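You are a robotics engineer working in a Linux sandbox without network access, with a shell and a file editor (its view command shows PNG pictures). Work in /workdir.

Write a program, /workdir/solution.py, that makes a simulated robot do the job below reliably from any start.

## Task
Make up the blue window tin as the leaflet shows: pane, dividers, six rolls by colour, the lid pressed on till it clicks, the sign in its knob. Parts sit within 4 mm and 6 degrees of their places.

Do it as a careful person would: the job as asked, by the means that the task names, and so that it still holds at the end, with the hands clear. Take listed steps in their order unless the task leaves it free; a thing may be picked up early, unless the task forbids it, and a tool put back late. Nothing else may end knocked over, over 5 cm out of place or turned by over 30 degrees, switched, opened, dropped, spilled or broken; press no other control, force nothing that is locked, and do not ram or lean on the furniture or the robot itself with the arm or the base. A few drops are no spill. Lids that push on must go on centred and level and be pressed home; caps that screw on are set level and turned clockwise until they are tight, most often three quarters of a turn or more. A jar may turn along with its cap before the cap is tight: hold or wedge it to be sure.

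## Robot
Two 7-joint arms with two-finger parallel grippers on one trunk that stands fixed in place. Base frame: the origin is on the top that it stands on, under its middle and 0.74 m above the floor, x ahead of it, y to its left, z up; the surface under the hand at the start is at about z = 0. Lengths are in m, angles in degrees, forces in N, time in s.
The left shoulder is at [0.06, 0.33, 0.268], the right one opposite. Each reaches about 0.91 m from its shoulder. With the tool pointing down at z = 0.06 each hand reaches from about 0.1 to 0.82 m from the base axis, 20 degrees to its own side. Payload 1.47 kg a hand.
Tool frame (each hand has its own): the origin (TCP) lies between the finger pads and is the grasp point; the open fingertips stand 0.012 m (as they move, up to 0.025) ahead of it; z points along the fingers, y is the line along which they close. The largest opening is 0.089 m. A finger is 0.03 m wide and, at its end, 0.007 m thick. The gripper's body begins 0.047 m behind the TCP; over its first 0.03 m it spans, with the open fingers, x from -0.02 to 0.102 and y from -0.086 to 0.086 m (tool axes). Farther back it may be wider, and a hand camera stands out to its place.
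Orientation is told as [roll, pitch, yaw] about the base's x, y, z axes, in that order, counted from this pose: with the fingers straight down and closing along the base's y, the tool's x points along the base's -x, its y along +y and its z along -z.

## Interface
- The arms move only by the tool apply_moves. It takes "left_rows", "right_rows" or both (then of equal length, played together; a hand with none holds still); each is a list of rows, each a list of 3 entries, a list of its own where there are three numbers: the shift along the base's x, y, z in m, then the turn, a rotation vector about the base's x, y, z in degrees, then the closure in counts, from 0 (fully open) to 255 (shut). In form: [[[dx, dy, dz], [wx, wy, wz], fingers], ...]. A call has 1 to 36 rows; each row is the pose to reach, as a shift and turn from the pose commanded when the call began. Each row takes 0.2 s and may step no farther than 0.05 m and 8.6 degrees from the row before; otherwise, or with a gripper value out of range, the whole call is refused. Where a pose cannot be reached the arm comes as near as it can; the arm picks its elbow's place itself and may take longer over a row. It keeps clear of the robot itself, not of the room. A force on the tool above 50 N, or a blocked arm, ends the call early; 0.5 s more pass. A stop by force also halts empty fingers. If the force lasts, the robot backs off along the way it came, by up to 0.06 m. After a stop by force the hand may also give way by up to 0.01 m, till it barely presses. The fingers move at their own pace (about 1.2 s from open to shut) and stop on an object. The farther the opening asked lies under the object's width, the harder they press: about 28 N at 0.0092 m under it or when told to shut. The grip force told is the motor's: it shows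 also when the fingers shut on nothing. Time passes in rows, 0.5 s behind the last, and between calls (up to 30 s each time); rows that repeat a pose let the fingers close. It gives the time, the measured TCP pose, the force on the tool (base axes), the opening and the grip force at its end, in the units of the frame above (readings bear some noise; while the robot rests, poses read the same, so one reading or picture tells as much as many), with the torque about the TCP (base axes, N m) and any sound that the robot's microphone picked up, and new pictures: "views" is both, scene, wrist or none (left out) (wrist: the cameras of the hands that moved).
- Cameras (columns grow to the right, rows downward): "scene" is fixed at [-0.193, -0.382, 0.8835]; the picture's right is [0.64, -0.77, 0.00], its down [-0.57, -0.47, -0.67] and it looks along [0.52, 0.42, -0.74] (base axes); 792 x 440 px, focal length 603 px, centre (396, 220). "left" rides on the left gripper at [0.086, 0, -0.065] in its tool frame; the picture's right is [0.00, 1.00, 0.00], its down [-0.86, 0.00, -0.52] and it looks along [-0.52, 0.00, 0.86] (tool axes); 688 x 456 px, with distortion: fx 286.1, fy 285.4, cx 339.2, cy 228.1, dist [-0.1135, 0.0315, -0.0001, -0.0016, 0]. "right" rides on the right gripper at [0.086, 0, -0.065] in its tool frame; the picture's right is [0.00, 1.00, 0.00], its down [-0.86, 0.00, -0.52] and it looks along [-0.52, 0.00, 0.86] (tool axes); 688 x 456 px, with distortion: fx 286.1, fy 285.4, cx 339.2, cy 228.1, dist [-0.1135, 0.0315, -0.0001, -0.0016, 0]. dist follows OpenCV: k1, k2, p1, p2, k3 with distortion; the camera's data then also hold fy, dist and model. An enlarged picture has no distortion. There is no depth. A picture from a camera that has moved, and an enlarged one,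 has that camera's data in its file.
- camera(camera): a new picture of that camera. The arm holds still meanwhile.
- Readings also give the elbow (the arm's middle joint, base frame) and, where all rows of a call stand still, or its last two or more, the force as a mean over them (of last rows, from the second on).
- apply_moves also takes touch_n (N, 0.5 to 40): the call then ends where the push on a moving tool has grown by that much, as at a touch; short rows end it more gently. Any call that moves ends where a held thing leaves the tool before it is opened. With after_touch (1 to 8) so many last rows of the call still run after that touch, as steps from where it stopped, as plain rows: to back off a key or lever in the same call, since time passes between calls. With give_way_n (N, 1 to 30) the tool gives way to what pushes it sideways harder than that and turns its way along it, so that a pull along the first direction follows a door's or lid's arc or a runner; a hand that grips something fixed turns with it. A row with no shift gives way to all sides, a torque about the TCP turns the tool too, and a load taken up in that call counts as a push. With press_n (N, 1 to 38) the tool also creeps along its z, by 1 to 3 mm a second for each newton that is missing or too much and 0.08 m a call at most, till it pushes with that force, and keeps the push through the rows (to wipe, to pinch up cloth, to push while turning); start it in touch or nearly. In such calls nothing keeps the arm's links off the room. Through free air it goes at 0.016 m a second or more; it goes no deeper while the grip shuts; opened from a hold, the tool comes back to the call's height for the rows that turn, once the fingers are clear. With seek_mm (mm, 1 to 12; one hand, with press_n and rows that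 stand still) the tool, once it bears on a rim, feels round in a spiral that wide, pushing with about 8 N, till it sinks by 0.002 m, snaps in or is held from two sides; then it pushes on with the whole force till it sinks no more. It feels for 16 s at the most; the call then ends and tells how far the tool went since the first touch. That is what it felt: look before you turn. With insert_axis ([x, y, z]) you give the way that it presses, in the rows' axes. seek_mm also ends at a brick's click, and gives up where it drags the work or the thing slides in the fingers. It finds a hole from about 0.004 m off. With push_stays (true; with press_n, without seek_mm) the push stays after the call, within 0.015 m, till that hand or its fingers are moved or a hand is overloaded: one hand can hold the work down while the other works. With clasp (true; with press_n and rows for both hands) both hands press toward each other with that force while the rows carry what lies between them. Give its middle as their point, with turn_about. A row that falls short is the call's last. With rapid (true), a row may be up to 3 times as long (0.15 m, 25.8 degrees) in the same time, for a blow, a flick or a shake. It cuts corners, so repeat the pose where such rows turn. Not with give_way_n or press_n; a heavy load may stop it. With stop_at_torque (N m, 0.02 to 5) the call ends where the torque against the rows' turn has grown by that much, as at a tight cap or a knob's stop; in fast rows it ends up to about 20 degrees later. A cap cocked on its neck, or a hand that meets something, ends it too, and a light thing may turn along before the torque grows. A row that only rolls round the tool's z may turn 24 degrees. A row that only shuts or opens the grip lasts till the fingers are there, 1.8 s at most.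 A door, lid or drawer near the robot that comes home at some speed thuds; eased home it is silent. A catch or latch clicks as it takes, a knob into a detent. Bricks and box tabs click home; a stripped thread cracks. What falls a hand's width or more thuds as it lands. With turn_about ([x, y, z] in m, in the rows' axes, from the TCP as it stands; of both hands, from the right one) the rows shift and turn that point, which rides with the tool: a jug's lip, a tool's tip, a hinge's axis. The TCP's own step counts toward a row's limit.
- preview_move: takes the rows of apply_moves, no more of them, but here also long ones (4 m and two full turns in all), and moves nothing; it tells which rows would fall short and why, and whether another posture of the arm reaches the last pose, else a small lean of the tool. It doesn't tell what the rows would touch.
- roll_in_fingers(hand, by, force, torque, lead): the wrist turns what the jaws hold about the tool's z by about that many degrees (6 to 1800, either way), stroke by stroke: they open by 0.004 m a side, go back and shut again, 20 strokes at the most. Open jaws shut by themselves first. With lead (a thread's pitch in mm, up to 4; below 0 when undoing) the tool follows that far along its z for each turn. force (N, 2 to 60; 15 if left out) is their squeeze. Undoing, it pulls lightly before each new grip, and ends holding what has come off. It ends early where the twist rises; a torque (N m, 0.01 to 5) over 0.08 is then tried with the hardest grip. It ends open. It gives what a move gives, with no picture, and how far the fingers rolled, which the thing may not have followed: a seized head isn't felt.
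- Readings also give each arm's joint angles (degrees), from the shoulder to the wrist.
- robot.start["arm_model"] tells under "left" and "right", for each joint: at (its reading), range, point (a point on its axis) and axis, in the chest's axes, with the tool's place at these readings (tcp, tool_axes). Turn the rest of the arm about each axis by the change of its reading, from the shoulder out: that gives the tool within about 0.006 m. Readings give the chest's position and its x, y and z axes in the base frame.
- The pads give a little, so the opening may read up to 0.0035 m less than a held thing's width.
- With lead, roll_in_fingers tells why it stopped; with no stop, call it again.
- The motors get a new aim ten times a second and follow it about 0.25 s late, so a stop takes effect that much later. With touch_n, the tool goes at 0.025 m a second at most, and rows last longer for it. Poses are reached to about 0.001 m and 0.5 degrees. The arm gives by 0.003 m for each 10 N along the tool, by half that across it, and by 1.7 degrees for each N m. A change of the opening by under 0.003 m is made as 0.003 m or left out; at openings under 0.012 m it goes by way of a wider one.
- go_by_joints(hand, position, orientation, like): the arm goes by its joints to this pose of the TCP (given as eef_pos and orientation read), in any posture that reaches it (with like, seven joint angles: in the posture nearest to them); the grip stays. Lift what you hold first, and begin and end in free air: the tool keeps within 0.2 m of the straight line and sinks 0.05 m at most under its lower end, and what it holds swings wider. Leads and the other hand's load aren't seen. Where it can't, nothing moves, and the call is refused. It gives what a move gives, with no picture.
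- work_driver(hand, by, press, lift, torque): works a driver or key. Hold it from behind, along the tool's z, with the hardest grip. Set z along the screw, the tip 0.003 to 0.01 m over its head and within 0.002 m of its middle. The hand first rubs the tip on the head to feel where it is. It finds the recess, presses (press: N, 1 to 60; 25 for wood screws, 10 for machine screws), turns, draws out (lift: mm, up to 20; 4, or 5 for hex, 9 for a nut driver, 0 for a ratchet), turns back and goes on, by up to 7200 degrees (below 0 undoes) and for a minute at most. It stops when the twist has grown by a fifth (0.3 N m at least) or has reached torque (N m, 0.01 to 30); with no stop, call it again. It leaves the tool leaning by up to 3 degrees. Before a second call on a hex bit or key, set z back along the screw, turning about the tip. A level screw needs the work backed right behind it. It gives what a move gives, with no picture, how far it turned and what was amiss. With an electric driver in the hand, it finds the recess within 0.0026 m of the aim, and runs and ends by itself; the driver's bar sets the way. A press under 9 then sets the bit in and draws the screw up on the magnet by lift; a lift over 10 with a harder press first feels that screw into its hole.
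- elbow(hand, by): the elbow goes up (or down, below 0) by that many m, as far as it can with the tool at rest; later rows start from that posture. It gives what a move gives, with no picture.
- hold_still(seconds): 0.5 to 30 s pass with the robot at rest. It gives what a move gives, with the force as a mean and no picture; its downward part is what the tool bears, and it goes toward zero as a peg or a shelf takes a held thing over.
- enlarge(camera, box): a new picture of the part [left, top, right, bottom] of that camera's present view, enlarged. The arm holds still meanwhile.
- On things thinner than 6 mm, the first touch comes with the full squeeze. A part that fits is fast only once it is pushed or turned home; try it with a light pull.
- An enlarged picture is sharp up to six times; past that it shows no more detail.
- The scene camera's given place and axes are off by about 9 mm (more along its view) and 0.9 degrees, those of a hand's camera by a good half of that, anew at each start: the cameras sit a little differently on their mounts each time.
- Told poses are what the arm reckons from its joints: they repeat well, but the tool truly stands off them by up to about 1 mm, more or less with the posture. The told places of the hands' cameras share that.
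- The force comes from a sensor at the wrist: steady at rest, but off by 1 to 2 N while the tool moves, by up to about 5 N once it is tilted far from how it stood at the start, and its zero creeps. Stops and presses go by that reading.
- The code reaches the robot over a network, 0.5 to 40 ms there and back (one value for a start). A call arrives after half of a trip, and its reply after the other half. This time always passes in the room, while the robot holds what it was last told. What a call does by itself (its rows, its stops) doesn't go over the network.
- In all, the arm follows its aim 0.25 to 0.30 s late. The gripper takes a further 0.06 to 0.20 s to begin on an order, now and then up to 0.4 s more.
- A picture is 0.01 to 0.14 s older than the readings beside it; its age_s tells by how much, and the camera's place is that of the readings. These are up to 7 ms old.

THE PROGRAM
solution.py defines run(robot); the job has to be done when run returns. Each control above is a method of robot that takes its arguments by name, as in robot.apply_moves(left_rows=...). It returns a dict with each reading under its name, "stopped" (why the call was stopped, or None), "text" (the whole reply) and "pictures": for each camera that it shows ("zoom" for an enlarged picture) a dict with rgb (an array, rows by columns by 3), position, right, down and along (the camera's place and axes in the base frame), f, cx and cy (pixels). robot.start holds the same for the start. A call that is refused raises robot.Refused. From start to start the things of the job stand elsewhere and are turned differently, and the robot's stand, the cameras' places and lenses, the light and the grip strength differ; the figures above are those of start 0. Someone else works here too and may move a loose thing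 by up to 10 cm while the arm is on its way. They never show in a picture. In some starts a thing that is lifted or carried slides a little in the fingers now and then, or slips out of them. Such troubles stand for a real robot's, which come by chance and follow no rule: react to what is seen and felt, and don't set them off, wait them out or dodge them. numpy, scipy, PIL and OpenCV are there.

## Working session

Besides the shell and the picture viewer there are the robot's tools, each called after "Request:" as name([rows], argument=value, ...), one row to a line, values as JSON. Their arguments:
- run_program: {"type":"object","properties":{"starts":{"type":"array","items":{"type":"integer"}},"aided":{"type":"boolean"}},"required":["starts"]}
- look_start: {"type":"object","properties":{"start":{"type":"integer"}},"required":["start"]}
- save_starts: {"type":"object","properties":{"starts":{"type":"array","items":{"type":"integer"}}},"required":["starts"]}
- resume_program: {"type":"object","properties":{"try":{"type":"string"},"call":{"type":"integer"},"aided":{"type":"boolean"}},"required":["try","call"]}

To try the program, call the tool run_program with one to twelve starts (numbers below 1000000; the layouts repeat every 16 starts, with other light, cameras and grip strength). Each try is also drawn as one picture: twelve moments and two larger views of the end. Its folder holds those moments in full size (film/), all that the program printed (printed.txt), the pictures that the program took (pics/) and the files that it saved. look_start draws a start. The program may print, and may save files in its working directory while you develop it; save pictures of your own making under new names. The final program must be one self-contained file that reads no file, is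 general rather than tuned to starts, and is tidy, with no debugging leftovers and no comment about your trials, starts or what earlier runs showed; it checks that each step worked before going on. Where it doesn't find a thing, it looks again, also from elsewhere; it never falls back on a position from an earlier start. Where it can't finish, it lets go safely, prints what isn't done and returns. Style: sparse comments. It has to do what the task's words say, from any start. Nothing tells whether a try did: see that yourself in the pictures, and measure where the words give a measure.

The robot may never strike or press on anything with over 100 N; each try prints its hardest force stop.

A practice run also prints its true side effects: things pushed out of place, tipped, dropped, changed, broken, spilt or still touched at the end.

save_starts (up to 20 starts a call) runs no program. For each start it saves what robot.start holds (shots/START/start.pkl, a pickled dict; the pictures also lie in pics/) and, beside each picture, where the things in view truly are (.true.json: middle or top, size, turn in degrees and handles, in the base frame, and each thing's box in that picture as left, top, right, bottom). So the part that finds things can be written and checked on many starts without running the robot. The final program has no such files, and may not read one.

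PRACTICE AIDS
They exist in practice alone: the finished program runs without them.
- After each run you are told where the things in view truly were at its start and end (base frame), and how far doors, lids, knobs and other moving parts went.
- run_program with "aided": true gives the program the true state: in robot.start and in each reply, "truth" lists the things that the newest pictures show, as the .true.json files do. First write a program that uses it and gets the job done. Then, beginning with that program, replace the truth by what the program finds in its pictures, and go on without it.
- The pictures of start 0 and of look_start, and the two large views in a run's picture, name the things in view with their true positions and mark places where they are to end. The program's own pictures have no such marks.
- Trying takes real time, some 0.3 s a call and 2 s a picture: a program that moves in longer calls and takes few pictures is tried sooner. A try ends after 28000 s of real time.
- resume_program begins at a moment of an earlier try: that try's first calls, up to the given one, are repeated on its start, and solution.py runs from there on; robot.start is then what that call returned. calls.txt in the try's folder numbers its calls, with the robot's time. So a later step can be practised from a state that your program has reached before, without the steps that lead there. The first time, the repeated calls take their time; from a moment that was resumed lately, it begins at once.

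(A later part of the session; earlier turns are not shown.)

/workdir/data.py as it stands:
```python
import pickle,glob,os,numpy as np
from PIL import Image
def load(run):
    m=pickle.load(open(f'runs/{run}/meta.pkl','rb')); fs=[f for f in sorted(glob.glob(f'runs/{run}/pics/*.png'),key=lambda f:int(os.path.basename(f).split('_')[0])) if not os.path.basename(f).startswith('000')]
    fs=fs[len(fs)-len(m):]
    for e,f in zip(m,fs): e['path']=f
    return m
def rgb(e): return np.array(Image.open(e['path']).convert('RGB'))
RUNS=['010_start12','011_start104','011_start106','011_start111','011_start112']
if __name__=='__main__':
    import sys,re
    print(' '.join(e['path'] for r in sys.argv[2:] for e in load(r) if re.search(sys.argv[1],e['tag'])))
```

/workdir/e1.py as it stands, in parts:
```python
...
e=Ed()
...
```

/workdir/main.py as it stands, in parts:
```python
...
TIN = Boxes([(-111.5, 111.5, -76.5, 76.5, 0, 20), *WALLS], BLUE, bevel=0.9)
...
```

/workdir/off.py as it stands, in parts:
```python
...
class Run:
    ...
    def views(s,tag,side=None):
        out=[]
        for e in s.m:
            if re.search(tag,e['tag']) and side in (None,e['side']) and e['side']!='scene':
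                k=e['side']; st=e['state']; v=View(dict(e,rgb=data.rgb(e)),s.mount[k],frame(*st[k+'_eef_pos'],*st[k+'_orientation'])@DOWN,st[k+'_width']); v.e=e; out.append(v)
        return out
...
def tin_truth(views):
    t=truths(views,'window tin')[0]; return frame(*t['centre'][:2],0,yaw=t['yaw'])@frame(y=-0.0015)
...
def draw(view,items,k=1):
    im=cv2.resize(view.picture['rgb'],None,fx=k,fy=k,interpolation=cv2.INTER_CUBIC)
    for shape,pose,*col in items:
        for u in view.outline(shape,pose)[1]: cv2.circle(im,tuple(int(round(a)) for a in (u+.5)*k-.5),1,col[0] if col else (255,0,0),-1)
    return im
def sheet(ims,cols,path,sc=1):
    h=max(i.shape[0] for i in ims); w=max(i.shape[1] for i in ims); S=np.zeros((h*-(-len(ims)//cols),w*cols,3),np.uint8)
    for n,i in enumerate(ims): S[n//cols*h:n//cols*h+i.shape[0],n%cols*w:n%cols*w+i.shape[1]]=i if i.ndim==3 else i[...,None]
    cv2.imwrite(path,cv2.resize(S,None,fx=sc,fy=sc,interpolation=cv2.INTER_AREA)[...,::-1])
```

```bash
cd /workdir && sed -n 1000,1500p main.py
```

```text
        found = [(*fit(views, shape, pose, spread), shape, spread) for shape, pose, spread in part.guesses(places)]
        found = [item for item in sorted(found, key=lambda item: -item[1]) if self.may_be(views, part, item[0])]
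        found = [fit(views, shape, pose, spread) for pose, _, shape, spread in found[:6]] + [item[:2] for item in found[:1]]
        for pose, score in sorted(found, key=lambda item: -item[1]):
            if score > least and self.may_be(views, part, pose):
                return part.set_pose(pose)

    def may_be(self, views, part, pose):
        """Whether the part could be at that pose, by its colour and by what else is there."""
        core = apply(pose, part.core)
        gaps = np.min([core[:, 2]] + [thing.distance(core) for thing in self.things()], 0)
        if part in self.rolls:
            return gaps.min() > 0.017 and colour_of(views, pose) == part.colour
        shared = [np.mean(thing.distance(core) < 0.004) for thing in self.things() if isinstance(thing, Plate)]
        return gaps.min() > -0.006 and max(shared, default=0) < 0.35

    def find_rolls(self, views):
        def take(found, colour=None):
            for pose, score in sorted(found, key=lambda item: -item[1]):
                for roll in self.missing(Roll):
                    if score > 0.45 and colour in (None, roll.colour) and self.may_be(views, roll, pose):
                        roll.set_pose(pose)

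        guesses = sweep(views, ROLL_END, frame(z=0.053), 0.102, [0], 8, self.things(), blur=1)
        standing = [fit(views, ROLL_END, pose, [0.004, 0.004, 0.005, 0, 0, 0]) for pose in guesses]
        take([(pose, score) for pose, score in standing if score > 0.62])
        for colour in reversed(TINTS):
            if any(roll.pose is None for roll in self.rolls if roll.colour == colour):
                shape = Cylinder(TINTS[colour])
                guesses = sweep(views, shape, frame(z=0.027, pitch=90), 0.027, range(0, 180, 10), 20, self.things() + [self.rack])
                take([fit(views, shape, pose, [0.004, 0.008, 0.015, 10, 0, 0]) for pose in guesses], colour)

    def survey(self):
        views = self.overview()
        self.find_tin(views)
        self.find_parts(views)
        self.reviewer = None
        return views

    def find_again(self, part):
        """Looks over the table, then closely where the part was lost, then in the tin."""
        views = self.survey()
        if part.pose is None:
            part.lose(self.rack.pose if isinstance(part, Plate) else self.tin.pose)
            point = at_height(part.lost_at, 0.04)[:3, 3]
            self.find_fallen(self.around(self.nearest(part.lost_at), point, 0.25, 4), part, 0.56)
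        if part.pose is None:
            self.confirm(self.hands[part.tries % 2], part)
        if part.pose is None:
            self.find_fallen(views, part, 0.45)

    def inspect(self, hand, part):
        """Measures where the part is from close by."""
        point = apply(part.pose, part.centre if part.lying else 0.6 * part.top * UP)
        views = self.around(hand, point, part.size)
        pose, score = part.measure(views)
        if score < (0.42 if part.lying else 0.5) or part in self.rolls and colour_of(views, pose) != part.colour:
            part.lose(part.pose)
            raise Trouble(f"the {part.name} is not where it was")
        part.pose, part.lost_at = levelled(pose) if tilt_of(pose) < 1.5 else pose, None

    def review(self, hand, fresh=None):
        """Measures the tin and checks the part just put in, and the rolls that stand in it."""
        for again in (False, True):
            height = 0.135 if self.sign.placed else 0.11 if self.lid.placed else 0.06
            views = self.around(hand, apply(self.tin.pose, height * UP), 0.135)
            pose, score = fit(views, self.tin.shape, self.tin.pose, [0.006, 0.006, 0, 0, 0, 3])
            if score > (0.2 if again else 0.5):
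                break
            if again:
                raise Trouble("the tin is not to be found")
            self.survey()
        self.set_tin(pose)
        self.reviewer = hand
        for part in self.parts:
            if part.placed and (part is fresh or part is self.lid or part in self.rolls and not self.lid.placed):
                self.check(views, part, *TOLERANCES[max(part.tries // 4, part is not fresh)])

    def check(self, views, part, off, lean):
        seat = self.seat(part)
        pose, score = fit(views, part.shape, seat, np.minimum(part.spread, [0.002, 0.002, 0.0005, 1, 0.3, 1]))
        other = best_fit(views, part.shape, [frame(z=z) @ seat for z in np.arange(0, 0.03 if score < 0.5 else MM, 0.007)], part.spread)
        if other[1] > score + 0.12:
            pose, score = other
        error, seen = inverse(seat) @ pose, score > (0.4 if part in (self.pane, self.lid) else 0.55)
        if part is self.lid and self.lid.clicked:
            part.pose = pose if seen else seat
        elif seen:
            part.pose = pose
            part.placed = part is not self.lid and apart(pose, seat) < off and error[2, 3] < 0.0035 and tilt_of(error) < lean
        else:
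            part.placed = False
            part.lose(seat)

    def seat(self, part):
        if part is self.sign and self.lid.placed:
            return at_height(levelled(self.lid.pose), part.seat[2, 3])
        return self.tin.pose @ part.seat

    # Handling things

    def ease(self, hand, part, pose, width, margin=0.012):
        before = frame(*0.06 * upward(pose[:3, 1])) @ pose
        if any(hand.joints(at_height(before, z)) is None for z in np.linspace(CARRY, before[2, 3], 3)):
            return np.inf
        return hand.cost(pose, width, self.things(without=part), margin)

    def seats(self, hand, part, hold):
        poses = [self.seat(part) @ frame(yaw=turn) for turn in (0, 180)]
        return sorted(((self.ease(hand, part, pose @ hold, part.grip.release, 0.005), pose) for pose in poses), key=lambda option: option[0])

    def plan(self, part, hands):
        """The easiest way to take the part to its seat; it has no grasp if there is none."""
        best = Plan(np.inf, None, None, None, None)
        for hand in hands:
            across, options = 20 * ((part.pose[1, 3] - self.tin.pose[1, 3]) * hand.sign > 0.12), []
            if part.lying:
                options = [(across + penalty + self.digging(tool, grip), grip, tool, part.pose) for penalty, grip, tool in part.side_grasps()]
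            for higher, tilt in product(part.raises, part.tilts):
                penalty, hold = across + (tilt / 12) ** 2 + higher / MM, frame(z=higher) @ part.hold(tilt)
                if not part.lying and penalty < best.cost:
                    penalty += self.seats(hand, part, hold)[0][0]
                    poses = [part.pose @ frame(yaw=turn) for turn in part.turns]
                    options += [(penalty, part.grip, pose @ hold, pose) for pose in poses]
            for penalty, grip, tool, pose in sorted(options, key=lambda option: option[0]):
                if penalty < best.cost and penalty + hand.crowding(tool, grip.opening, self.things(part)) < best.cost:
                    cost = penalty + self.trapping(part, tool, grip) + self.ease(hand, part, tool, grip.opening)
                    if cost < best.cost:
                        best = Plan(cost, hand, grip, tool, inverse(pose) @ tool)
        return best

    def trapping(self, part, tool, grip):
        """A penalty for anything else that the fingers would shut on or, beside a lying plate, come down on."""
        things = self.things(without=part)
        if part.lying and isinstance(part, Plate):
            return 60 * (tip_room(things, tool, grip.width, grip.opening + 0.014, 0.04 * upward(tool[:3, 1])) < 0.003)
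        return 60 * (tip_room(things, tool, grip.width, grip.opening, np.zeros(3)) < 0)

    def digging(self, tool, grip):
        """A penalty for fingers that would have to sink into the table or the slotted board."""
        hull = apply(tool, hand_hull(grip.width))
        hull = hull[hull[:, 2] < 0.025]
        return 5 * (min(hull[:, 2].min(initial=0), self.rack.distance(hull).min(initial=0)) / MM) ** 2

    def hemmed_in(self, part, plan):
        if plan.grasp is None or not part.lying:
            return plan.grasp is None
        hull = apply(plan.grasp, hand_hull(plan.grip.opening))
        hull = hull[apply(inverse(part.bed()), hull)[:, 2] > 0.002]
        gap = min(thing.distance(hull).min() for thing in self.things(without=part) + [self.rack])
        return gap < 0.002 or self.digging(plan.grasp, plan.grip) + self.trapping(part, plan.grasp, plan.grip) > 7

    def cramped(self, plate, way):
        """A penalty for moving a lying plate toward other things or across rails; its middle line may meet none."""
        core, things = apply(plate.pose, plate.core), self.things(without=plate)
        beside = np.array([thing.distance(core + way + 0.02 * UP) for thing in things])
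        gaps = np.array([[thing.distance(core + share * way) for thing in things + [self.rack]] for share in np.linspace(0, 1.25, 18)])
        gaps[:, -1] += 0.004
        if ((gaps[0] > 0.005) & (gaps.min(0) < 0))[:, 1::3].any():
            return np.inf
        rammed = np.minimum(gaps[0], 0.002) - np.minimum(gaps.min(0), 0.002)
        inward = max(0.15 - apart(frame(*core.mean(0) + way), self.rack.pose), 0)
        return 1000 * (np.maximum(0.07 - beside, 0) ** 2).sum() + 5000 * rammed.sum() + 300 * inward

    def strokes(self, hand, roll, way):
        """How many more nudges after this one would bring a lying roll to where the fingers have room."""
        things, core, shifts = self.things(without=roll) + [self.rack], apply(roll.pose, roll.core), [way]
        for count in range(roll.patience):
            shifts = [shift for shift in shifts if min(thing.distance(core + shift).min() for thing in things) > 0.02]
            for shift, (_, grip, tool) in product(shifts, roll.side_grasps()):
                if hand.crowding(frame(*shift) @ tool, grip.opening, things) < 2 and hand.joints(frame(*shift) @ tool) is not None:
                    return count
            shifts = np.unique(np.round([shift + step for shift, (step, _, _) in product(shifts, roll.nudges())], 5), axis=0)
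        return roll.patience + 3 * (len(shifts) == 0)

    def free_push(self, part, start, way):
        things, rails = (tip_room(things, start, 0, 0.014, way) for things in (self.things(without=part), [self.rack]))
        return things > 0 and rails > -0.003

    def plan_nudge(self, hand, part):
        """The best way to move a lying part into the open: its shift, the tool's first pose and the opening."""
        middle, least, best = apply(part.pose, part.centre), np.inf, None
        for way, pivot, radius in part.nudges():
            width = 0.03 if radius else 0
            penalty = 15 * self.strokes(hand, part, way) if part in self.rolls else self.cramped(part, way)
            penalty += 30 * any(np.linalg.norm(middle + way - place) < 0.6 * np.linalg.norm(way) for place in part.trail)
            penalty += 100 * np.linalg.norm(np.cross(pivot - middle, unit(way)))
            for turn, tilt, spin in ROLLING if radius else PUSHING:
                tips = frame(*pivot, yaw=heading(part.bed()) + turn) @ DOWN @ frame(pitch=tilt) @ frame(yaw=spin)
                shift = -0.3 * (way @ tips[:3, 0]) * tips[:3, 0] if radius else 0.0105 * abs(tips[2, 0]) * UP
                start = frame(*shift) @ tips @ frame(z=-radius - fingertips(width))
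                cost = penalty + (abs(tilt) + abs(spin)) / 4
                if cost < least and (radius or self.free_push(part, start, 1.25 * way)):
                    cost += max(self.ease(hand, part, pose, width) + hand.crowding(pose, width, [self.rack], 0.008)
                                for pose in (start, frame(*way) @ start))
                    if cost < least:
                        least, best = cost, (way, start, width)
        if best is None:
            raise Trouble(f"the {part.name} is out of reach")
        return best

    def nudge(self, hand, part):
        """Pushes or rolls a lying part with the fingertips, away from what it lies against."""
        way, start, width = self.plan_nudge(hand, part)
        middle = apply(part.pose, part.centre)
        part.trail, part.fumbles = (*part.trail, middle, middle + way), 0
        hand.travel(at_height(start, CARRY))
        hand.grip(width)
        if hand.move(frame(z=0.06) @ start, touch_n=8) or hand.move(frame(z=0.006) @ start, step=0.002, touch_n=5):
            hand.failed.append(start)
            raise Trouble(f"the fingers met something over the {part.name}")
        if width:
            hand.move(frame(z=-0.002) @ start, step=MM, touch_n=2)
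            hand.rows([(max(k, 0) * way / 16, (0, 0, 0)) for k in range(-2, 33)], press_n=4, insert_axis=[0, 0, -1])
            hand.aim = hand.pose
        else:
            if hand.move(start, step=MM / 2, touch_n=3):
                hand.move(frame(z=MM / 2) @ hand.aim)
            hand.move(frame(*1.25 * way) @ hand.aim, step=0.0015, touch_n=4)
        hand.move(frame(z=0.01) @ hand.aim, step=0.002)
        views = self.around(hand, middle + way, part.size + 0.02)
        guesses = [frame(*share * way - fall * UP) @ part.pose for share, fall in product(np.arange(0, 2.1, 0.25), (0, 0.008, 0.016))]
        part.set_pose(best_fit(views, part.shape, guesses, part.spread)[0])

    def pick(self, part, plan):
        _, hand, grip, grasp, _ = plan
        if grasp is None:
            raise Trouble(f"the {part.name} is out of reach")
        back = upward(grasp[:3, 1])
        before = frame(*(0.07 if part.lying else 0.045) * back) @ grasp
        hand.travel(at_height(before, CARRY))
        hand.grip(grip.opening)
        touched = hand.move(before, touch_n=8)
        _, score = fit([hand.look()], part.shape, part.pose, [0.002, 0.002, 0.002, 0, 0, 0])
        if score < 0.5 and (part.doubted is None or apart(part.doubted, part.pose) > 0.003):
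            part.doubted = part.pose
            raise Trouble(f"the {part.name} seems to have been moved")
        slack = 0.007 if part in self.rolls and part.lying else 0.003
        try:
            if touched or hand.move(grasp, step=0.002, touch_n=5) and hand.pose[2, 3] > grasp[2, 3] + slack:
                hand.move(before)
                raise Trouble(f"the hand met something beside the {part.name}")
            hand.take(part, grip, grasp)
        except Trouble:
            hand.failed.append(grasp)
            part.fumbles += 1
            raise
        hand.rise(CARRY)

    def offer_roll(self, giver, taker, roll, middle):
        """Turns the roll's open end to the taker; tells the roll's pose as the taker sees it, and the hold."""
        def facing(distance):
            return middle @ frame(z=distance) @ DOWN

        def show(offer):
            giver.travel(offer)
            taker.travel(facing(0.15))
            return taker.look(apply(middle, roll.top * UP), 2.5)

        offers = [frame(*MEETING, 0, -45 * end, 90 * end * giver.sign) @ DOWN @ frame(z=-0.008) for end in (1, -1)]
        roughness = []
        for offer in offers:
            view = show(offer)
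            pose, _ = fit([view], ROLL_END, middle, [0.012, 0.012, 0, 0, 0, 0])
            roughness.append(crinkles(view, pose))
            taker.travel(facing(0.26))
        views = [show(offers[np.argmax(roughness)])]
        taker.grip(0.07)
        taker.move(facing(0.095))
        pose, score = fit(views + [taker.look()], ROLL_END, middle, [0.012, 0.012, 0.004, 0, 0, 0])
        if score < 0.4:
            raise Trouble("the roll is not seen in the other hand")
        return pose, roll.hold()

    def offer_plate(self, giver, taker, plate, held):
        """Turns the plate's upper edge to the taker; tells the plate's pose as the taker sees it, and the hold."""
        plate.depth, options, in_the_way = 0.016, [], apply(held, hand_hull(giver.held.release))
        for turn, tilt, shift in product((0, 180), (0, 15, -15, 25, -25), (0, -0.02, 0.02)):
            hold = frame(shift, yaw=turn) @ plate.hold(tilt)
            gap = min(cdist(apply(frame(z=z) @ hold, hand_hull(0.03)), in_the_way).min() for z in (0, 0.02, 0.04))
            penalty = min(self.seats(taker, plate, hold)[0][0], 50) + (tilt / 12) ** 2 + 300 * abs(shift) + (max(0.012 - gap, 0) / MM) ** 2
            for side, lean, swing in product((90, -90), (30, 45, 60, 75), (0, 30, -30)):
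                pose = frame(*MEETING, 0, -lean, swing - 90 * giver.sign) @ frame(*-plate.centre, yaw=side)
                steep = max(tilt_of(pose @ held @ DOWN), lean)
                if steep < 85 and all(penalty < option[0] for option in options):
                    cost = giver.cost(pose @ held, OPEN, []) + taker.cost(pose @ frame(z=0.1) @ hold, OPEN, [])
                    options.append((penalty + cost + (steep / 45) ** 2 + abs(swing) / 30, pose, hold))
        _, pose, hold = min(options, key=lambda option: option[0])
        giver.travel(pose @ held)
        views = []
        for aside in (0.08, 0):
            taker.travel(pose @ frame(y=aside * np.sign(held[1, 2]), z=0.1) @ hold)
            views.append(taker.look())
        taker.grip(0.03)
        seen, score = fit(views, plate.body, pose, [0, 0.005, 0.002, 4, 0, 4])
        return seen if score > 0.4 else pose, hold

    def hand_over(self, giver, part, held):
        """The other hand takes a part that was lying by its upper end."""
        taker = self.other(giver)
        self.parked.discard(taker)
        try:
            if part in self.rolls:
                pose, hold = self.offer_roll(giver, taker, part, frame(*MEETING, 0, -45, -90 * giver.sign))
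            else:
                pose, hold = self.offer_plate(giver, taker, part, held)
            taker.move(pose @ frame(z=0.035) @ hold)
            if taker.move(pose @ hold, step=0.002, touch_n=5):
                raise Trouble("the hands have met")
            taker.take(part, part.grip, None)
        except Trouble:
            taker.grip(part.grip.opening)
            taker.move(taker.aim @ frame(z=-0.08))
            raise
        giver.let_go()
        giver.move(giver.aim @ frame(z=-0.08), step=0.01)
        part.pose = None
        self.use(taker)
        return taker, hold

    def tin_in_place(self, watcher):
        view = watcher.look(apply(self.tin.pose, 0.05 * UP), 2.5)
        pose, score = fit([view], self.tin.shape, self.tin.pose, [0.004, 0.004, 0, 0, 0, 2])
        return score > 0.3 and apart(pose, self.tin.pose) < 0.006

    def lower(self, hand, seat, hold, slack, height=0.0):
        """Feels the part down to that height over its seat, trying a little to the sides where it catches."""
        for x, y in WIGGLE:
            goal = seat @ frame(x * MM, y * MM, height) @ hold
            hand.move(at_height(goal, hand.pose[2, 3] + 0.003), touch_n=8)
            if not hand.move(goal, step=MM, touch_n=3) or hand.pose[2, 3] - goal[2, 3] < slack:
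                return
            hand.move(frame(z=0.003) @ hand.aim)
        raise Trouble(f"the {hand.load.name} catches on something")

    def press_lid(self, hand):
        for force, rows in ((12, 8), (25, 8), (38, 8), (38, 24)):
            if force < 30 or not hand.clicked:
                hand.stay(rows, press_n=force, insert_axis=[0, 0, -1])
        hand.aim = hand.pose
        if not hand.clicked:
            hand.move(frame(z=-0.014) @ hand.aim, step=0.4 * MM, touch_n=40)
        if not hand.clicked:
            raise Trouble("the lid has not clicked")
        self.lid.clicked, self.tin.shape = True, CLOSED_TIN

    def hover(self, hand, part, hold):
        """Brings the part over its seat, either way round; tells the seat."""
        height = 0.03 if part in (self.lid, self.sign) else 0.102
        checked = False
        for _ in range(3):
            seat = self.seats(hand, part, hold)[0][1]
            with suppress(Unreachable):
                hand.rise(CARRY)
                hand.travel(at_height(seat @ hold, CARRY + 0.02 * (part is self.sign)))
                if checked or self.tin_in_place(self.other(hand)):
                    hand.move(seat @ frame(z=height) @ hold)
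                    return seat
                checked = True
                self.review(self.other(hand))
                self.use(hand)
        raise Trouble(f"there is no way to the {part.name}'s seat")

    def set_in(self, hand, part, hold):
        seat = self.hover(hand, part, hold)
        if part in self.shorts:
            # Its back end runs close by the wall, and the fingers must stay over the long divider.
            self.lower(hand, frame(*-0.002 * self.tin.pose[:3, 1]) @ seat, hold, 0, 0.075)
            self.lower(hand, seat, hold, 0.004, part.depth + 0.002)
        elif part in self.rolls:
            self.lower(hand, seat, hold, 0.02, 0.004)
        else:
            self.lower(hand, seat, hold, 0.013 if part in (self.lid, self.sign) else 0.03, -0.003)
        if part is self.lid:
            self.press_lid(hand)
        hand.let_go()
        hand.rise(CARRY)

    def confirm(self, hand, part):
        part.set_pose(self.seat(part), inside=True)
        part.placed = True
        self.review(hand, part)

    def next_part(self):
        """The first part not yet in place, or its standing twin if it has fallen over beside that."""
        part, twin, *_ = [part for part in self.parts if not part.placed] + [None, None]
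        if twin in self.shorts and part in self.shorts and part.pose is not None and twin.pose is not None:
            if part.lying and not twin.lying and apart(part.pose, twin.pose) < 0.15:
                return twin
        return part

    def put(self, part):
        if part.pose is None:
            self.find_again(part)
            if part is not self.next_part() or part.pose is None:
                return
        plan = self.plan(part, self.hands)
        hand = self.nearest(part.pose) if self.hemmed_in(part, plan) else plan.hand
        placer = self.other(hand) if part.lying else hand
        if self.reviewer is not placer:
            self.review(placer)
            if part is not self.next_part() or part.pose is None:
                return
        for nudges in range(part.patience + 1):
            self.inspect(hand, part)
            plan = self.plan(part, [hand])
            if nudges == part.patience or not part.lying or part.fumbles < 2 and not self.hemmed_in(part, plan):
                break
            self.nudge(hand, part)
        self.pick(part, plan)
        if part.inverted:
            return self.tip_over(hand, part, plan.hold)
        hand, hold = self.hand_over(hand, part, plan.hold) if part.lying else (hand, plan.hold)
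        self.set_in(hand, part, hold)
        self.confirm(hand, part)

    def free_spot(self, hand, part):
        """A pose for the part on the bare table."""
        middle, things = np.s_[70:-70:12, 90:180:12], self.things(without=part) + [self.rack]
        spots = GRID[middle].reshape(-1, 3)
        room = np.min([thing.distance(spots) for thing in things], 0)
        best = np.argsort(self.clutter[middle].ravel() + 20 * np.maximum(part.size - 0.03 - room, 0))[:30]
        poses = [frame(*spot + part.foot * UP, yaw=turn) for spot in spots[best] for turn in range(0, 360, 90)]
        poses = [pose for pose in poses if min(thing.distance(apply(pose, part.core)).min() for thing in things) > 0.04] or poses
        return min(poses, key=lambda pose: self.ease(hand, part, pose @ part.hold(), part.grip.opening) + 10 * abs(pose[1, 3]))

    def set_down(self, hand):
        """Puts what the hand holds back where it came from."""
        part = hand.load
        self.use(hand)
        if hand.origin is None:
            part.set_pose(self.free_spot(hand, part))
            hand.origin = part.pose @ part.hold()
        hand.rise(CARRY)
        with suppress(Trouble):
            hand.travel(at_height(hand.origin, CARRY))
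            hand.move(frame(z=0.04) @ hand.origin, touch_n=5)
            self.lower(hand, hand.origin @ DOWN, DOWN, 0.01)
        if hand.load:
            hand.move(at_height(hand.aim, hand.origin[2, 3]), step=0.002, touch_n=3)
            hand.let_go()

    def tip_over(self, hand, plate, hold):
        """Lays a plate that is held by its foot on the table, to be taken anew."""
        spot = self.free_spot(hand, plate)
        poses = [spot @ frame(z=0.002, yaw=turn) @ frame(y=0.02 * side, roll=50 * side) @ hold for turn in (0, 180) for side in (-1, 1)]
        hand.origin = min(poses, key=lambda pose: self.ease(hand, plate, pose, plate.grip.release))
        self.set_down(hand)
        hand.move(hand.aim @ frame(z=-0.04), step=0.005)
        plate.lose(spot)

    def recover(self):
        """Lifts the hands clear and sets down whatever is held."""
        self.reviewer = None
        for hand in sorted(self.hands, key=lambda hand: hand.load is not None):
            with suppress(Trouble):
                if hand.load:
                    self.set_down(hand)
                if hand.pose[2, 3] < CARRY - 0.01:
                    hand.grip(min(hand.width + 0.01, OPEN))
                    hand.rise(CARRY)

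    def work(self):
        self.begin()
        while (part := self.next_part()) and part.tries < 11 and sum(hand.knocks for hand in self.hands) < 2:
            part.tries += 1
            try:
                self.put(part)
            except Trouble as trouble:
                print(f"Trying again: {trouble}.")
                self.recover()


def run(robot):
    job = Job(robot)
    try:
        job.work()
    except Trouble as trouble:
        print(trouble)
    for hand in job.hands:
        with suppress(Trouble):
            job.park(hand)
    undone = [part.name for part in job.parts if not part.placed]
    print("Not done: " + ", ".join(undone) if undone else "The tin is made up.")
```

```bash
cd /workdir && cat devtail.py && cat dropbuild2.sh && cat lg.sh && cat off.py && cat ed.py && ls
```

```text
# ======== development logging only ========
import warnings as _w; _w.simplefilter("ignore", UserWarning)
import resource as _res, pickle as _pk, time as _time, traceback as _tb
_LOG = open('log.txt', 'w')
_S = {}
def _log(*a):
    print('%6.0f' % _S['spy'].clock, *a, file=_LOG, flush=True)
def _f(v, k=1000): return '[' + ' '.join('%.1f' % (x * k) for x in v) + ']'
def _p(p): return 'None' if p is None else _f(p[:3, 3]) + _f(Rotation.from_matrix(p[:3, :3]).as_euler('xyz', degrees=True), 1)
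def _d(a, b):
    d = inverse(a) @ b
    return _f(d[:3, 3]) + _f(Rotation.from_matrix(d[:3, :3]).as_rotvec(degrees=True), 1)
class _Spy:
    def __init__(s, robot):
        s._r, s.n, s.log, s.Refused, s.last, s.tag, s.clock, s.truth, s.hide = robot, 0, [], robot.Refused, robot.start, [], 0, [], True
        s.start = {k: v for k, v in robot.start.items() if k != 'truth'}
    def __getattr__(s, name):
        f = getattr(s._r, name)
        def call(**kw):
            s.n += 1
            try: r = f(**kw)
            except s.Refused as e:
                _log('  REFUSED #%d' % s.n, name, kw.get('hand'), np.round(kw.get('position', 0), 3), np.round(kw.get('orientation', 0)), str(e)[:200]); raise
            if 'left_eef_pos' in r: s.last = r; s.clock = r['clock']
            truth = r.pop('truth', None)
            if truth: s.truth = truth
            extra = [l for l in r['text'].split('\n') if not l.startswith(('left', 'right', 'chest', 'clock', 'head'))]
            if extra and name not in ('camera', 'enlarge'):
                k = kw.get('hand') or ('left' if 'left_rows' in kw else 'right')
                _log('  #%d' % s.n, name, k, _f(r[k + '_eef_pos']), 'F', r[k + '_wrist_force'], 'w', r[k + '_width'], ' | '.join(extra).split('; the commanded')[0].replace('the force on the tool changed by as much as was asked','touch')[:160])
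            for k, p in r.get('pictures', {}).items():
                s.log.append(dict({a: b for a, b in p.items() if a != 'rgb'}, n=s.n, side=kw.get('camera', k), tag=' '.join(s.tag), truth=truth,
                    state={a: b for a, b in s.last.items() if a.startswith(('left', 'right'))}))
            return r
        return call
def _true(thing):
    if thing.pose is None: return ''
    c = apply(thing.pose, UP * (0 if isinstance(thing, Roll) else getattr(thing, 'top', 0.09) / 2) + [0, 0.0015 * (thing.name == 'tin'), 0])
    T = [t for t in _S['spy'].truth if thing.name.replace(' roll', ' cracker').replace('tin', 'window tin') in t['name'] and 'leaflet' not in t['name']]
    if not T: return ''
    t = min(T, key=lambda t: np.linalg.norm(t['centre'] - c))
    return 'vs truth %s tilt %s' % (_f(thing.pose[:3, :3].T @ (c - t['centre'])), t['tilt'])
def _wrap(cls, name, after=None):
    f = getattr(cls, name)
    def g(self, *a, **k):
        spy = _S['spy']; label = name + ''.join(':' + x.name.replace(' ', '_') for x in a if isinstance(x, Thing)); spy.tag.append(label); _S['fits'] = []
        try:
            r = f(self, *a, **k)
            if after: _log(label, '#%d' % spy.n, after(self, r, *a))
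            return r
        except Trouble as e:
            if not getattr(e, 'told', 0): e.told = 1; _log('TROUBLE #%d' % spy.n, label, e, _S['fits'][-3:])
            raise
        finally: spy.tag.pop()
    setattr(cls, name, g)
_support = support
def support(*a, **k):
    r = _support(*a, **k); _S['fits'].append(round(float(r), 2))
    if a[1] in (TIN, CLOSED_TIN): _S['tin'] = _S['fits'][-1]
    return r
_crinkles = crinkles
def crinkles(*a):
    r = _crinkles(*a); _log('   crinkles %.4f' % r, _S['fits'][-1:]); return r
_wrap(Job, 'overview'); _wrap(Job, 'recover', lambda j, r: '')
_wrap(Job, 'calibrate', lambda j, r, h, g: (h.side, _S['fits'], _f(h.mount[:3]), _f(h.mount[3:], 1), _p(j.tin.pose), _true(j.tin)))
_wrap(Job, 'find_parts', lambda j, r, v: ' '.join('%s %s %s' % (t.name, _p(t.pose), _true(t)) for t in j.parts if t.lost_at is not None and not t.placed) + ' ' + 'missing: ' + ','.join(t.name for t in [j.leaflet] + j.parts if t.pose is None))
_wrap(Job, 'inspect', lambda j, r, h, p: ' '.join(map(str, (h.side, _S['fits'], _p(p.pose), _true(p)))))
_wrap(Job, 'review', lambda j, r, h, *a: ' '.join(map(str, (h.side, _S.get('tin'), _p(j.tin.pose), _true(j.tin)))))
_wrap(Job, 'check', lambda j, r, v, p, *t: ' '.join(map(str, (p.placed, _S['fits'], p.pose is not None and _d(j.seat(p), p.pose), _true(p)))))
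_wrap(Job, 'pick', lambda j, r, p, g: ' '.join(map(str, (g.hand.side, _S['fits'], 'cost %.0f tilt %.0f' % (g.cost, tilt_of(g.grasp @ DOWN)), g.hand.width, _p(g.hold) if p.lying else ''))))
_wrap(Job, 'find_fallen', lambda j, r, v, p, l: ' '.join(map(str, (_S['fits'][-6:], _p(p.pose), _true(p))))); _wrap(Job, 'find_again')
_wrap(Job, 'hand_over', lambda j, r, *a: (_S['fits'], _p(r[1])))
_wrap(Job, 'tin_in_place', lambda j, r, *a: (r, _S['fits']))
_wrap(Job, 'lower', lambda j, r, h, seat, hold, *a: _d(seat, h.pose @ inverse(hold)))
_wrap(Job, 'nudge', lambda j, r, *a: ''); _wrap(Job, 'set_in'); _wrap(Job, 'press_lid')
_run = run
def run(robot):
    spy = _S['spy'] = _Spy(robot); _S['fits'] = []; jobs = []; init = Job.__init__
    def keep(j, r): init(j, r); jobs.append(j)
    Job.__init__ = keep
    try: _run(spy)
    except Exception: _log(_tb.format_exc()); raise
    finally:
        _log('END', 'mem', _res.getrusage(0).ru_maxrss // 1024, [(p.name, p.tries) for p in jobs[0].parts if p.tries != 1 or not p.placed])
        _pk.dump(spy.log, open('meta.pkl', 'wb')); _pk.dump({h.side: h.mount for h in jobs[0].hands}, open('mount.pkl', 'wb'))
cat main.py devtail.py droptail2.py | sed "s/MODES_HERE/$1/" > solution.py
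#!/bin/sh
# lg.sh run pattern
grep -v "review\|calibrate\|recover\|tin_in_place\|END mem" runs/$1/log.txt | sed -n "/$2/,\$p" | sed 's/\[\(0\.[0-9]*\), [0-9., ]*\]/[\1..]/; s/ apply_moves//; s/stopped in row [0-9]* ([a-z]* hand)://' | cut -c1-170 | head -${3:-40}
import data,pickle,os,re,time
from main import *
np.set_printoptions(suppress=True,linewidth=200,precision=2)
class Run:
    def __init__(s,name):
        s.name=name; s.m=data.load(name); f=f'runs/{name}/mount.pkl'
        s.mount=pickle.load(open(f,'rb')) if os.path.exists(f) else {k:np.zeros(6) for k in ('left','right')}
    def views(s,tag,side=None):
        out=[]
        for e in s.m:
            if re.search(tag,e['tag']) and side in (None,e['side']) and e['side']!='scene':
                k=e['side']; st=e['state']; v=View(dict(e,rgb=data.rgb(e)),s.mount[k],frame(*st[k+'_eef_pos'],*st[k+'_orientation'])@DOWN,st[k+'_width']); v.e=e; out.append(v)
        return out
def truths(views,name):
    out=[]
    for v in views:
        for t in v.e['truth'] or []:
            if name in t['name'] and all(np.linalg.norm(np.subtract(t['centre'],o['centre']))>0.02 for o in out): out.append(t)
    return out
def tin_truth(views):
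    t=truths(views,'window tin')[0]; return frame(*t['centre'][:2],0,yaw=t['yaw'])@frame(y=-0.0015)
def diff(a,b):
    d=inverse(a)@b; return np.r_[d[:3,3]*1000,Rotation.from_matrix(d[:3,:3]).as_rotvec(degrees=True)]
def draw(view,items,k=1):
    im=cv2.resize(view.picture['rgb'],None,fx=k,fy=k,interpolation=cv2.INTER_CUBIC)
    for shape,pose,*col in items:
        for u in view.outline(shape,pose)[1]: cv2.circle(im,tuple(int(round(a)) for a in (u+.5)*k-.5),1,col[0] if col else (255,0,0),-1)
    return im
def sheet(ims,cols,path,sc=1):
    h=max(i.shape[0] for i in ims); w=max(i.shape[1] for i in ims); S=np.zeros((h*-(-len(ims)//cols),w*cols,3),np.uint8)
    for n,i in enumerate(ims): S[n//cols*h:n//cols*h+i.shape[0],n%cols*w:n%cols*w+i.shape[1]]=i if i.ndim==3 else i[...,None]
    cv2.imwrite(path,cv2.resize(S,None,fx=sc,fy=sc,interpolation=cv2.INTER_AREA)[...,::-1])
class Ed:
    def __init__(s,f='/workdir/main.py'): s.f=f; s.s=open(f).read()
    def rep(s,a,b):
        assert s.s.count(a)==1,(s.s.count(a),a)
        s.s=s.s.replace(a,b)
    def between(s,a,z,b):
        assert s.s.count(a)==1,(s.s.count(a),a)
        i=s.s.index(a); k=s.s.index(z,i+len(a)); s.s=s.s[:i]+b+s.s[k:]
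    def save(s): compile(s.s,s.f,'exec'); open(s.f,'w').write(s.s)
build.py
cal1.npy
data.py
dev.py
devtail.py
dropbuild.sh
dropbuild2.sh
droptail.py
droptail2.py
e1.py
ed.py
fit1.npy
geo.py
lg.sh
lib0.py
log.txt
main.py
main_v1.py
main_v10.py
main_v11.py
main_v2.py
main_v3.py
main_v4.py
main_v5.py
main_v6.py
main_v7.py
main_v8.py
main_v9.py
mont.py
moved.py
o0.txt
o1.txt
off.py
p1_vision.py
pic.py
pics
proto.py
proto2.py
proto3.py
resbuild.py
runs
sc.py
scenes.pkl
see.py
shots
solution.py
start0
sumlog.py
t1.py
t10.py
t11.py
t12.py
t13.py
t14.py
t15.py
t16.py
t17.py
t18.py
t19.py
t2.py
t20.py
t21.py
t22.py
t23.py
t24.py
t25.py
t26.py
t27.py
t28.py
t29.py
t3.py
t30.py
t31.py
t32.py
t33.py
t34.py
t35.py
t36.py
t37.py
t38.py
t39.py
t4.py
t40.py
t41.py
t42.py
t43.py
t44.py
t45.py
t46.py
t47.py
t48.py
t49.py
t5.py
t6.py
t7.py
t8.py
t9.py
v
verify.py
```

```bash
cd /workdir && ls runs 2>/dev/null | tail -30; df -h . | tail -1; cat see.py; cat verify.py
```

```text
034_start358
034_start359
034_start360
034_start361
034_start362
034_start363
035_start356
035_start358
035_start360
035_start364
035_start365
035_start366
035_start367
035_start368
036_start356
036_start358
036_start366
036_start367
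036_start369
036_start370
036_start371
036_start373
037_start374
037_start375
037_start376
037_start377
037_start378
037_start379
037_start380
037_start381
/dev/vda        252G  7.0G   75G   9% /
import sys
from off import *
# see.py cols scale run:lo-hi[:tag] ...
ims=[]
for a in sys.argv[3:]:
    r,rng,*tag=a.split(':'); lo,hi=map(int,rng.split('-')); R=Run(r); R.m=[e for e in R.m if lo<=e['n']<=hi]
    for v in R.views(tag[0] if tag else ''):
        im=v.picture['rgb'].copy(); cv2.putText(im,'%s #%d %s'%(r[-3:],v.e['n'],v.e['tag'][-22:]),(5,22),0,.7,(255,0,0),2); ims.append(im)
sheet(ims,int(sys.argv[1]),'v/a.png',float(sys.argv[2]))
import sys,glob,pickle,numpy as np
from main import frame,inverse,apply
for r in sorted(sum((glob.glob(f'runs/{a}*') for a in sys.argv[1:]),[])):
    m=pickle.load(open(r+'/meta.pkl','rb')); W={}
    for e in m:
        T=e['truth'] or []; tin=[t for t in T if 'window tin' in t['name']]
        if not tin: continue
        F=inverse(frame(*tin[0]['centre'][:2],0,yaw=tin[0]['yaw'])@frame(y=-.0015))
        S=[('pane',(0,-70.9,46)),('long',(0,4.1,32)),('short',(-36.1,4.1,32)),('short',(36.1,4.1,32))]+[(c,(x,y,53)) for c,x in (('white',-72.3),('pink',0),('green',72.3)) for y in (39.1,-31)]+[('lid',(0,0,108)),('sign',(0,0,151))]
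        for k,(n,s) in enumerate(S):
            for t in T:
                d=apply(F,t['centre'])*1000-s
                if n in t['name'] and np.linalg.norm(d)<15: W[k]='%s%.1f%s'%(n[:2],np.linalg.norm(d),'t%d'%t['tilt'] if t['tilt']>1 else '')
    print(r[-3:],*[W.get(k,'MISSING') for k in range(12)])
```

```bash
cd /workdir && cat droptail2.py; grep -h "review" runs/037_start375/log.txt | cut -c1-150 | head -30; grep calibrate runs/037_start375/log.txt | cut -c1-250; echo; for r in runs/02[2-9]* runs/03*; do grep -h " review" $r/log.txt 2>/dev/null | awk -v r=$r '{print r, $4, $5}' ; done | sort -k3 -n | awk '$3<0.62' | awk '{print $1,$2}' | sort | uniq -c
```

```text
_MODES = MODES_HERE
_pick, _work, _next = Job.pick, Job.work, Job.next_part
def _dropping(j, part, plan):
    r = _pick(j, part, plan); rnd = _S['rnd']; self = plan.hand
    if part in _S['drop']:
        _S['drop'].remove(part)
        a, t = rnd.uniform(0, 6.28), rnd.uniform(6, 16) if part in j.rolls else rnd.uniform(2, 7)
        with suppress(Unreachable): self.move(frame(z=-rnd.uniform(0, 0.02)) @ self.aim @ frame(roll=t * np.cos(a), pitch=t * np.sin(a)))
        shut = self.closure; self.load = None; self.grip(self.held.width + 0.012); self.stay(6); self.closure = shut; self.stay(4)
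        _log('DROP', part.name, '%.0f' % t, _p(self.pose))
        self.load = part; self.stay(1)
    return r
Job.pick = _dropping
def _some(self):
    rnd = _S['rnd'] = np.random.default_rng(int(abs(self.hands[0].robot.start['pictures']['left']['rgb'].sum())))
    mode = rnd.choice(_MODES); _log('MODE', mode)
    if mode == 'plates': todo = self.parts[:4]; drop = todo[:2] + [todo[rnd.integers(2, 4)]]
    if mode == 'shorts': todo = self.parts[1:4]; drop = todo[1:]
    if mode == 'top': todo = self.parts[-2:]; drop = list(todo)
    if mode == 'rolls': k = 2 * rnd.integers(3); todo = self.rolls[k:k + 2]; drop = list(todo)
    _S['late'] = []
    if mode == 'seat': todo = self.parts[1:6]; drop = []; _S['late'] = [todo[0], todo[1], todo[3]]
    _S['drop'] = drop
    def nxt(j):
        keep, j.parts = j.parts, todo; part = _next(j); j.parts = keep
        return None if part is None or part.tries > 5 else part
    Job.next_part = nxt
    _work(self)
    _log('RESULT', [(p.name, p.tries, bool(p.placed)) for p in todo])
Job.work = _some
_hover = Job.hover
def _late(j, hand, part, hold):
    seat = _hover(j, hand, part, hold); rnd = _S['rnd']
    if part in _S['late']:
        _S['late'].remove(part); z = rnd.uniform(0.05, 0.125)
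        hand.move(seat @ frame(z=z) @ hold @ frame(roll=rnd.uniform(-3, 3) * (z > 0.09)), step=0.003, touch_n=4)
        shut = hand.closure; hand.load = None; hand.grip(hand.held.width + 0.006); hand.stay(6); hand.closure = shut; hand.stay(4)
        _log('DROP', part.name, '%.3f' % z, _p(hand.pose))
        hand.load = part; hand.stay(1)
    return seat
Job.hover = _late
   110 review #66 left 0.94 [280.4 166.1 0.0][0.0 0.0 166.2] vs truth [0.1 -0.6 -0.0] tilt 0
   195 review:long_divider #106 left 0.95 [280.2 166.1 0.0][0.0 0.0 166.2] vs truth [0.3 -0.6 -0.0] tilt 0
   334 review #183 left 0.94 [280.3 165.9 0.0][0.0 0.0 166.2] vs truth [0.1 -0.4 -0.0] tilt 0
   474 review #259 right 0.47 [279.8 164.4 0.0][0.0 0.0 166.5] vs truth [0.3 1.1 0.0] tilt 0
   640 review #347 right 0.42 [279.9 164.8 0.0][0.0 0.0 166.5] vs truth [0.3 0.7 0.0] tilt 0
   802 review #433 right 0.42 [279.8 164.7 0.0][0.0 0.0 166.5] vs truth [0.4 0.9 0.0] tilt 0
    59 calibrate #39 ('left', [0.87, 0.71], '[1.4 4.1 1.8]', '[0.0 -0.3 -0.3]', '[280.4 166.0 0.0][0.0 0.0 166.2]', 'vs truth [0.1 -0.5 -0.0] tilt 0')
    84 calibrate #55 ('right', [0.61, 0.58], '[0.3 -0.6 4.5]', '[-0.6 -0.0 -0.3]', '[280.8 168.3 0.0][0.0 0.0 166.5]', 'vs truth [0.2 -2.9 -0.0] tilt 0')

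      3 runs/037_start375 right
```

```bash
cd /workdir && for r in runs/02[2-9]* runs/03*; do grep -h " calibrate" $r/log.txt 2>/dev/null | sed "s#^#$r#" ; done | sed 's/ *[0-9]* calibrate #[0-9]* / /' | tr -d "'(),"| awk '{s=$3; gsub(/\[/,"",s); t=$4; gsub(/\]/,"",t); m=(s>t)?s:t; print m, $0}' | sort -n | cut -c1-170 | head -14
cat > t50.py <<'E'
from off import *
R=Run('037_start375'); V=R.views('calibrate','right'); T=tin_truth(V)
print(R.mount)
sheet([draw(v,[(TIN,T)]) for v in V],2,'v/a.png',1)
for v in V: print(v.e['n'],v.e['state']['right_eef_pos'],v.e['state']['right_orientation'])
E
python3 t50.py
```

```text
TROUBLE runs/025_start342    67 TROUBLE #48 calibrate there is no way to a close look []
0.47 runs/025_start342 left [0.47 0.38] [0.0 0.0 0.0] [0.0 0.0 0.0] [300.0 50.0 0.0][0.0 0.0 0.0] vs truth [79.0 39.5 0.0] tilt 0
0.61 runs/037_start375 right [0.61 0.58] [0.3 -0.6 4.5] [-0.6 -0.0 -0.3] [280.8 168.3 0.0][0.0 0.0 166.5] vs truth [0.2 -2.9 -0.0] tilt 0
0.79 runs/035_start366 right [0.79 0.66] [1.6 3.3 2.7] [-0.2 -0.1 -0.2] [249.3 145.9 0.0][0.0 0.0 -174.7] vs truth [0.5 -0.4 -0.0] tilt 0
0.82 runs/034_start363 right [0.82 0.64] [-3.7 0.0 2.5] [0.1 0.3 -0.2] [225.3 77.8 0.0][0.0 0.0 165.4] vs truth [0.1 -0.3 -0.0] tilt 0
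0.82 runs/036_start366 right [0.82 0.65] [1.9 3.2 2.8] [-0.2 -0.2 -0.1] [249.3 145.7 0.0][0.0 0.0 -174.8] vs truth [0.5 -0.3 -0.0] tilt 0
0.83 runs/024_start334 right [0.83 0.65] [4.0 0.3 9.4] [0.1 0.4 -0.1] [249.4 146.5 0.0][0.0 0.0 -174.9] vs truth [0.4 -1.0 -0.0] tilt 0
0.83 runs/034_start356 right [0.83 0.53] [3.1 2.7 0.7] [0.0 0.2 -0.0] [211.4 -37.4 0.0][0.0 0.0 -11.8] vs truth [-0.3 -0.0 -0.0] tilt 0
0.83 runs/035_start356 right [0.83 0.53] [2.9 2.5 0.7] [-0.0 0.2 -0.1] [211.4 -37.4 0.0][0.0 0.0 -11.7] vs truth [-0.3 -0.0 -0.0] tilt 0
0.83 runs/036_start356 right [0.83 0.55] [3.8 2.5 0.7] [0.0 0.0 -0.0] [211.5 -37.6 0.0][0.0 0.0 -11.8] vs truth [-0.2 -0.2 -0.0] tilt 0
0.84 runs/032_start352 right [0.84 0.58] [4.5 -0.2 0.6] [0.6 0.3 -0.0] [314.2 149.4 0.0][0.0 0.0 151.9] vs truth [-0.4 -0.3 -0.0] tilt 0
0.85 runs/023_start336 right [0.85 0.57] [2.7 2.5 -1.4] [-0.1 0.3 0.1] [314.0 150.6 0.0][0.0 0.0 151.4] vs truth [1.2 -0.8 -0.0] tilt 0
0.85 runs/031_start352 right [0.85 0.57] [4.6 -0.3 0.5] [0.5 0.3 0.1] [314.2 149.5 0.0][0.0 0.0 151.8] vs truth [-0.3 -0.4 -0.0] tilt 0
0.86 runs/022_start331 right [0.86 0.68] [1.2 -0.3 -1.0] [0.1 0.5 0.1] [225.4 78.2 0.0][0.0 0.0 165.4] vs truth [0.2 -0.8 -0.0] tilt 0
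{'right': array([ 0.  , -0.  ,  0.  , -0.56, -0.04, -0.31]), 'left': array([ 0.  ,  0.  ,  0.  ,  0.03, -0.31, -0.25])}
45 [0.2398, 0.1234, 0.2347] [-0.1, 0.2, 45.9]
49 [0.3127, 0.2391, 0.2688] [-0.1, -0.3, -113.7]
52 [0.3337, 0.1917, 0.2345] [-0.1, -0.1, -153.8]
55 [0.3278, 0.1018, 0.2686] [-0.1, 0.1, 126.3]
```

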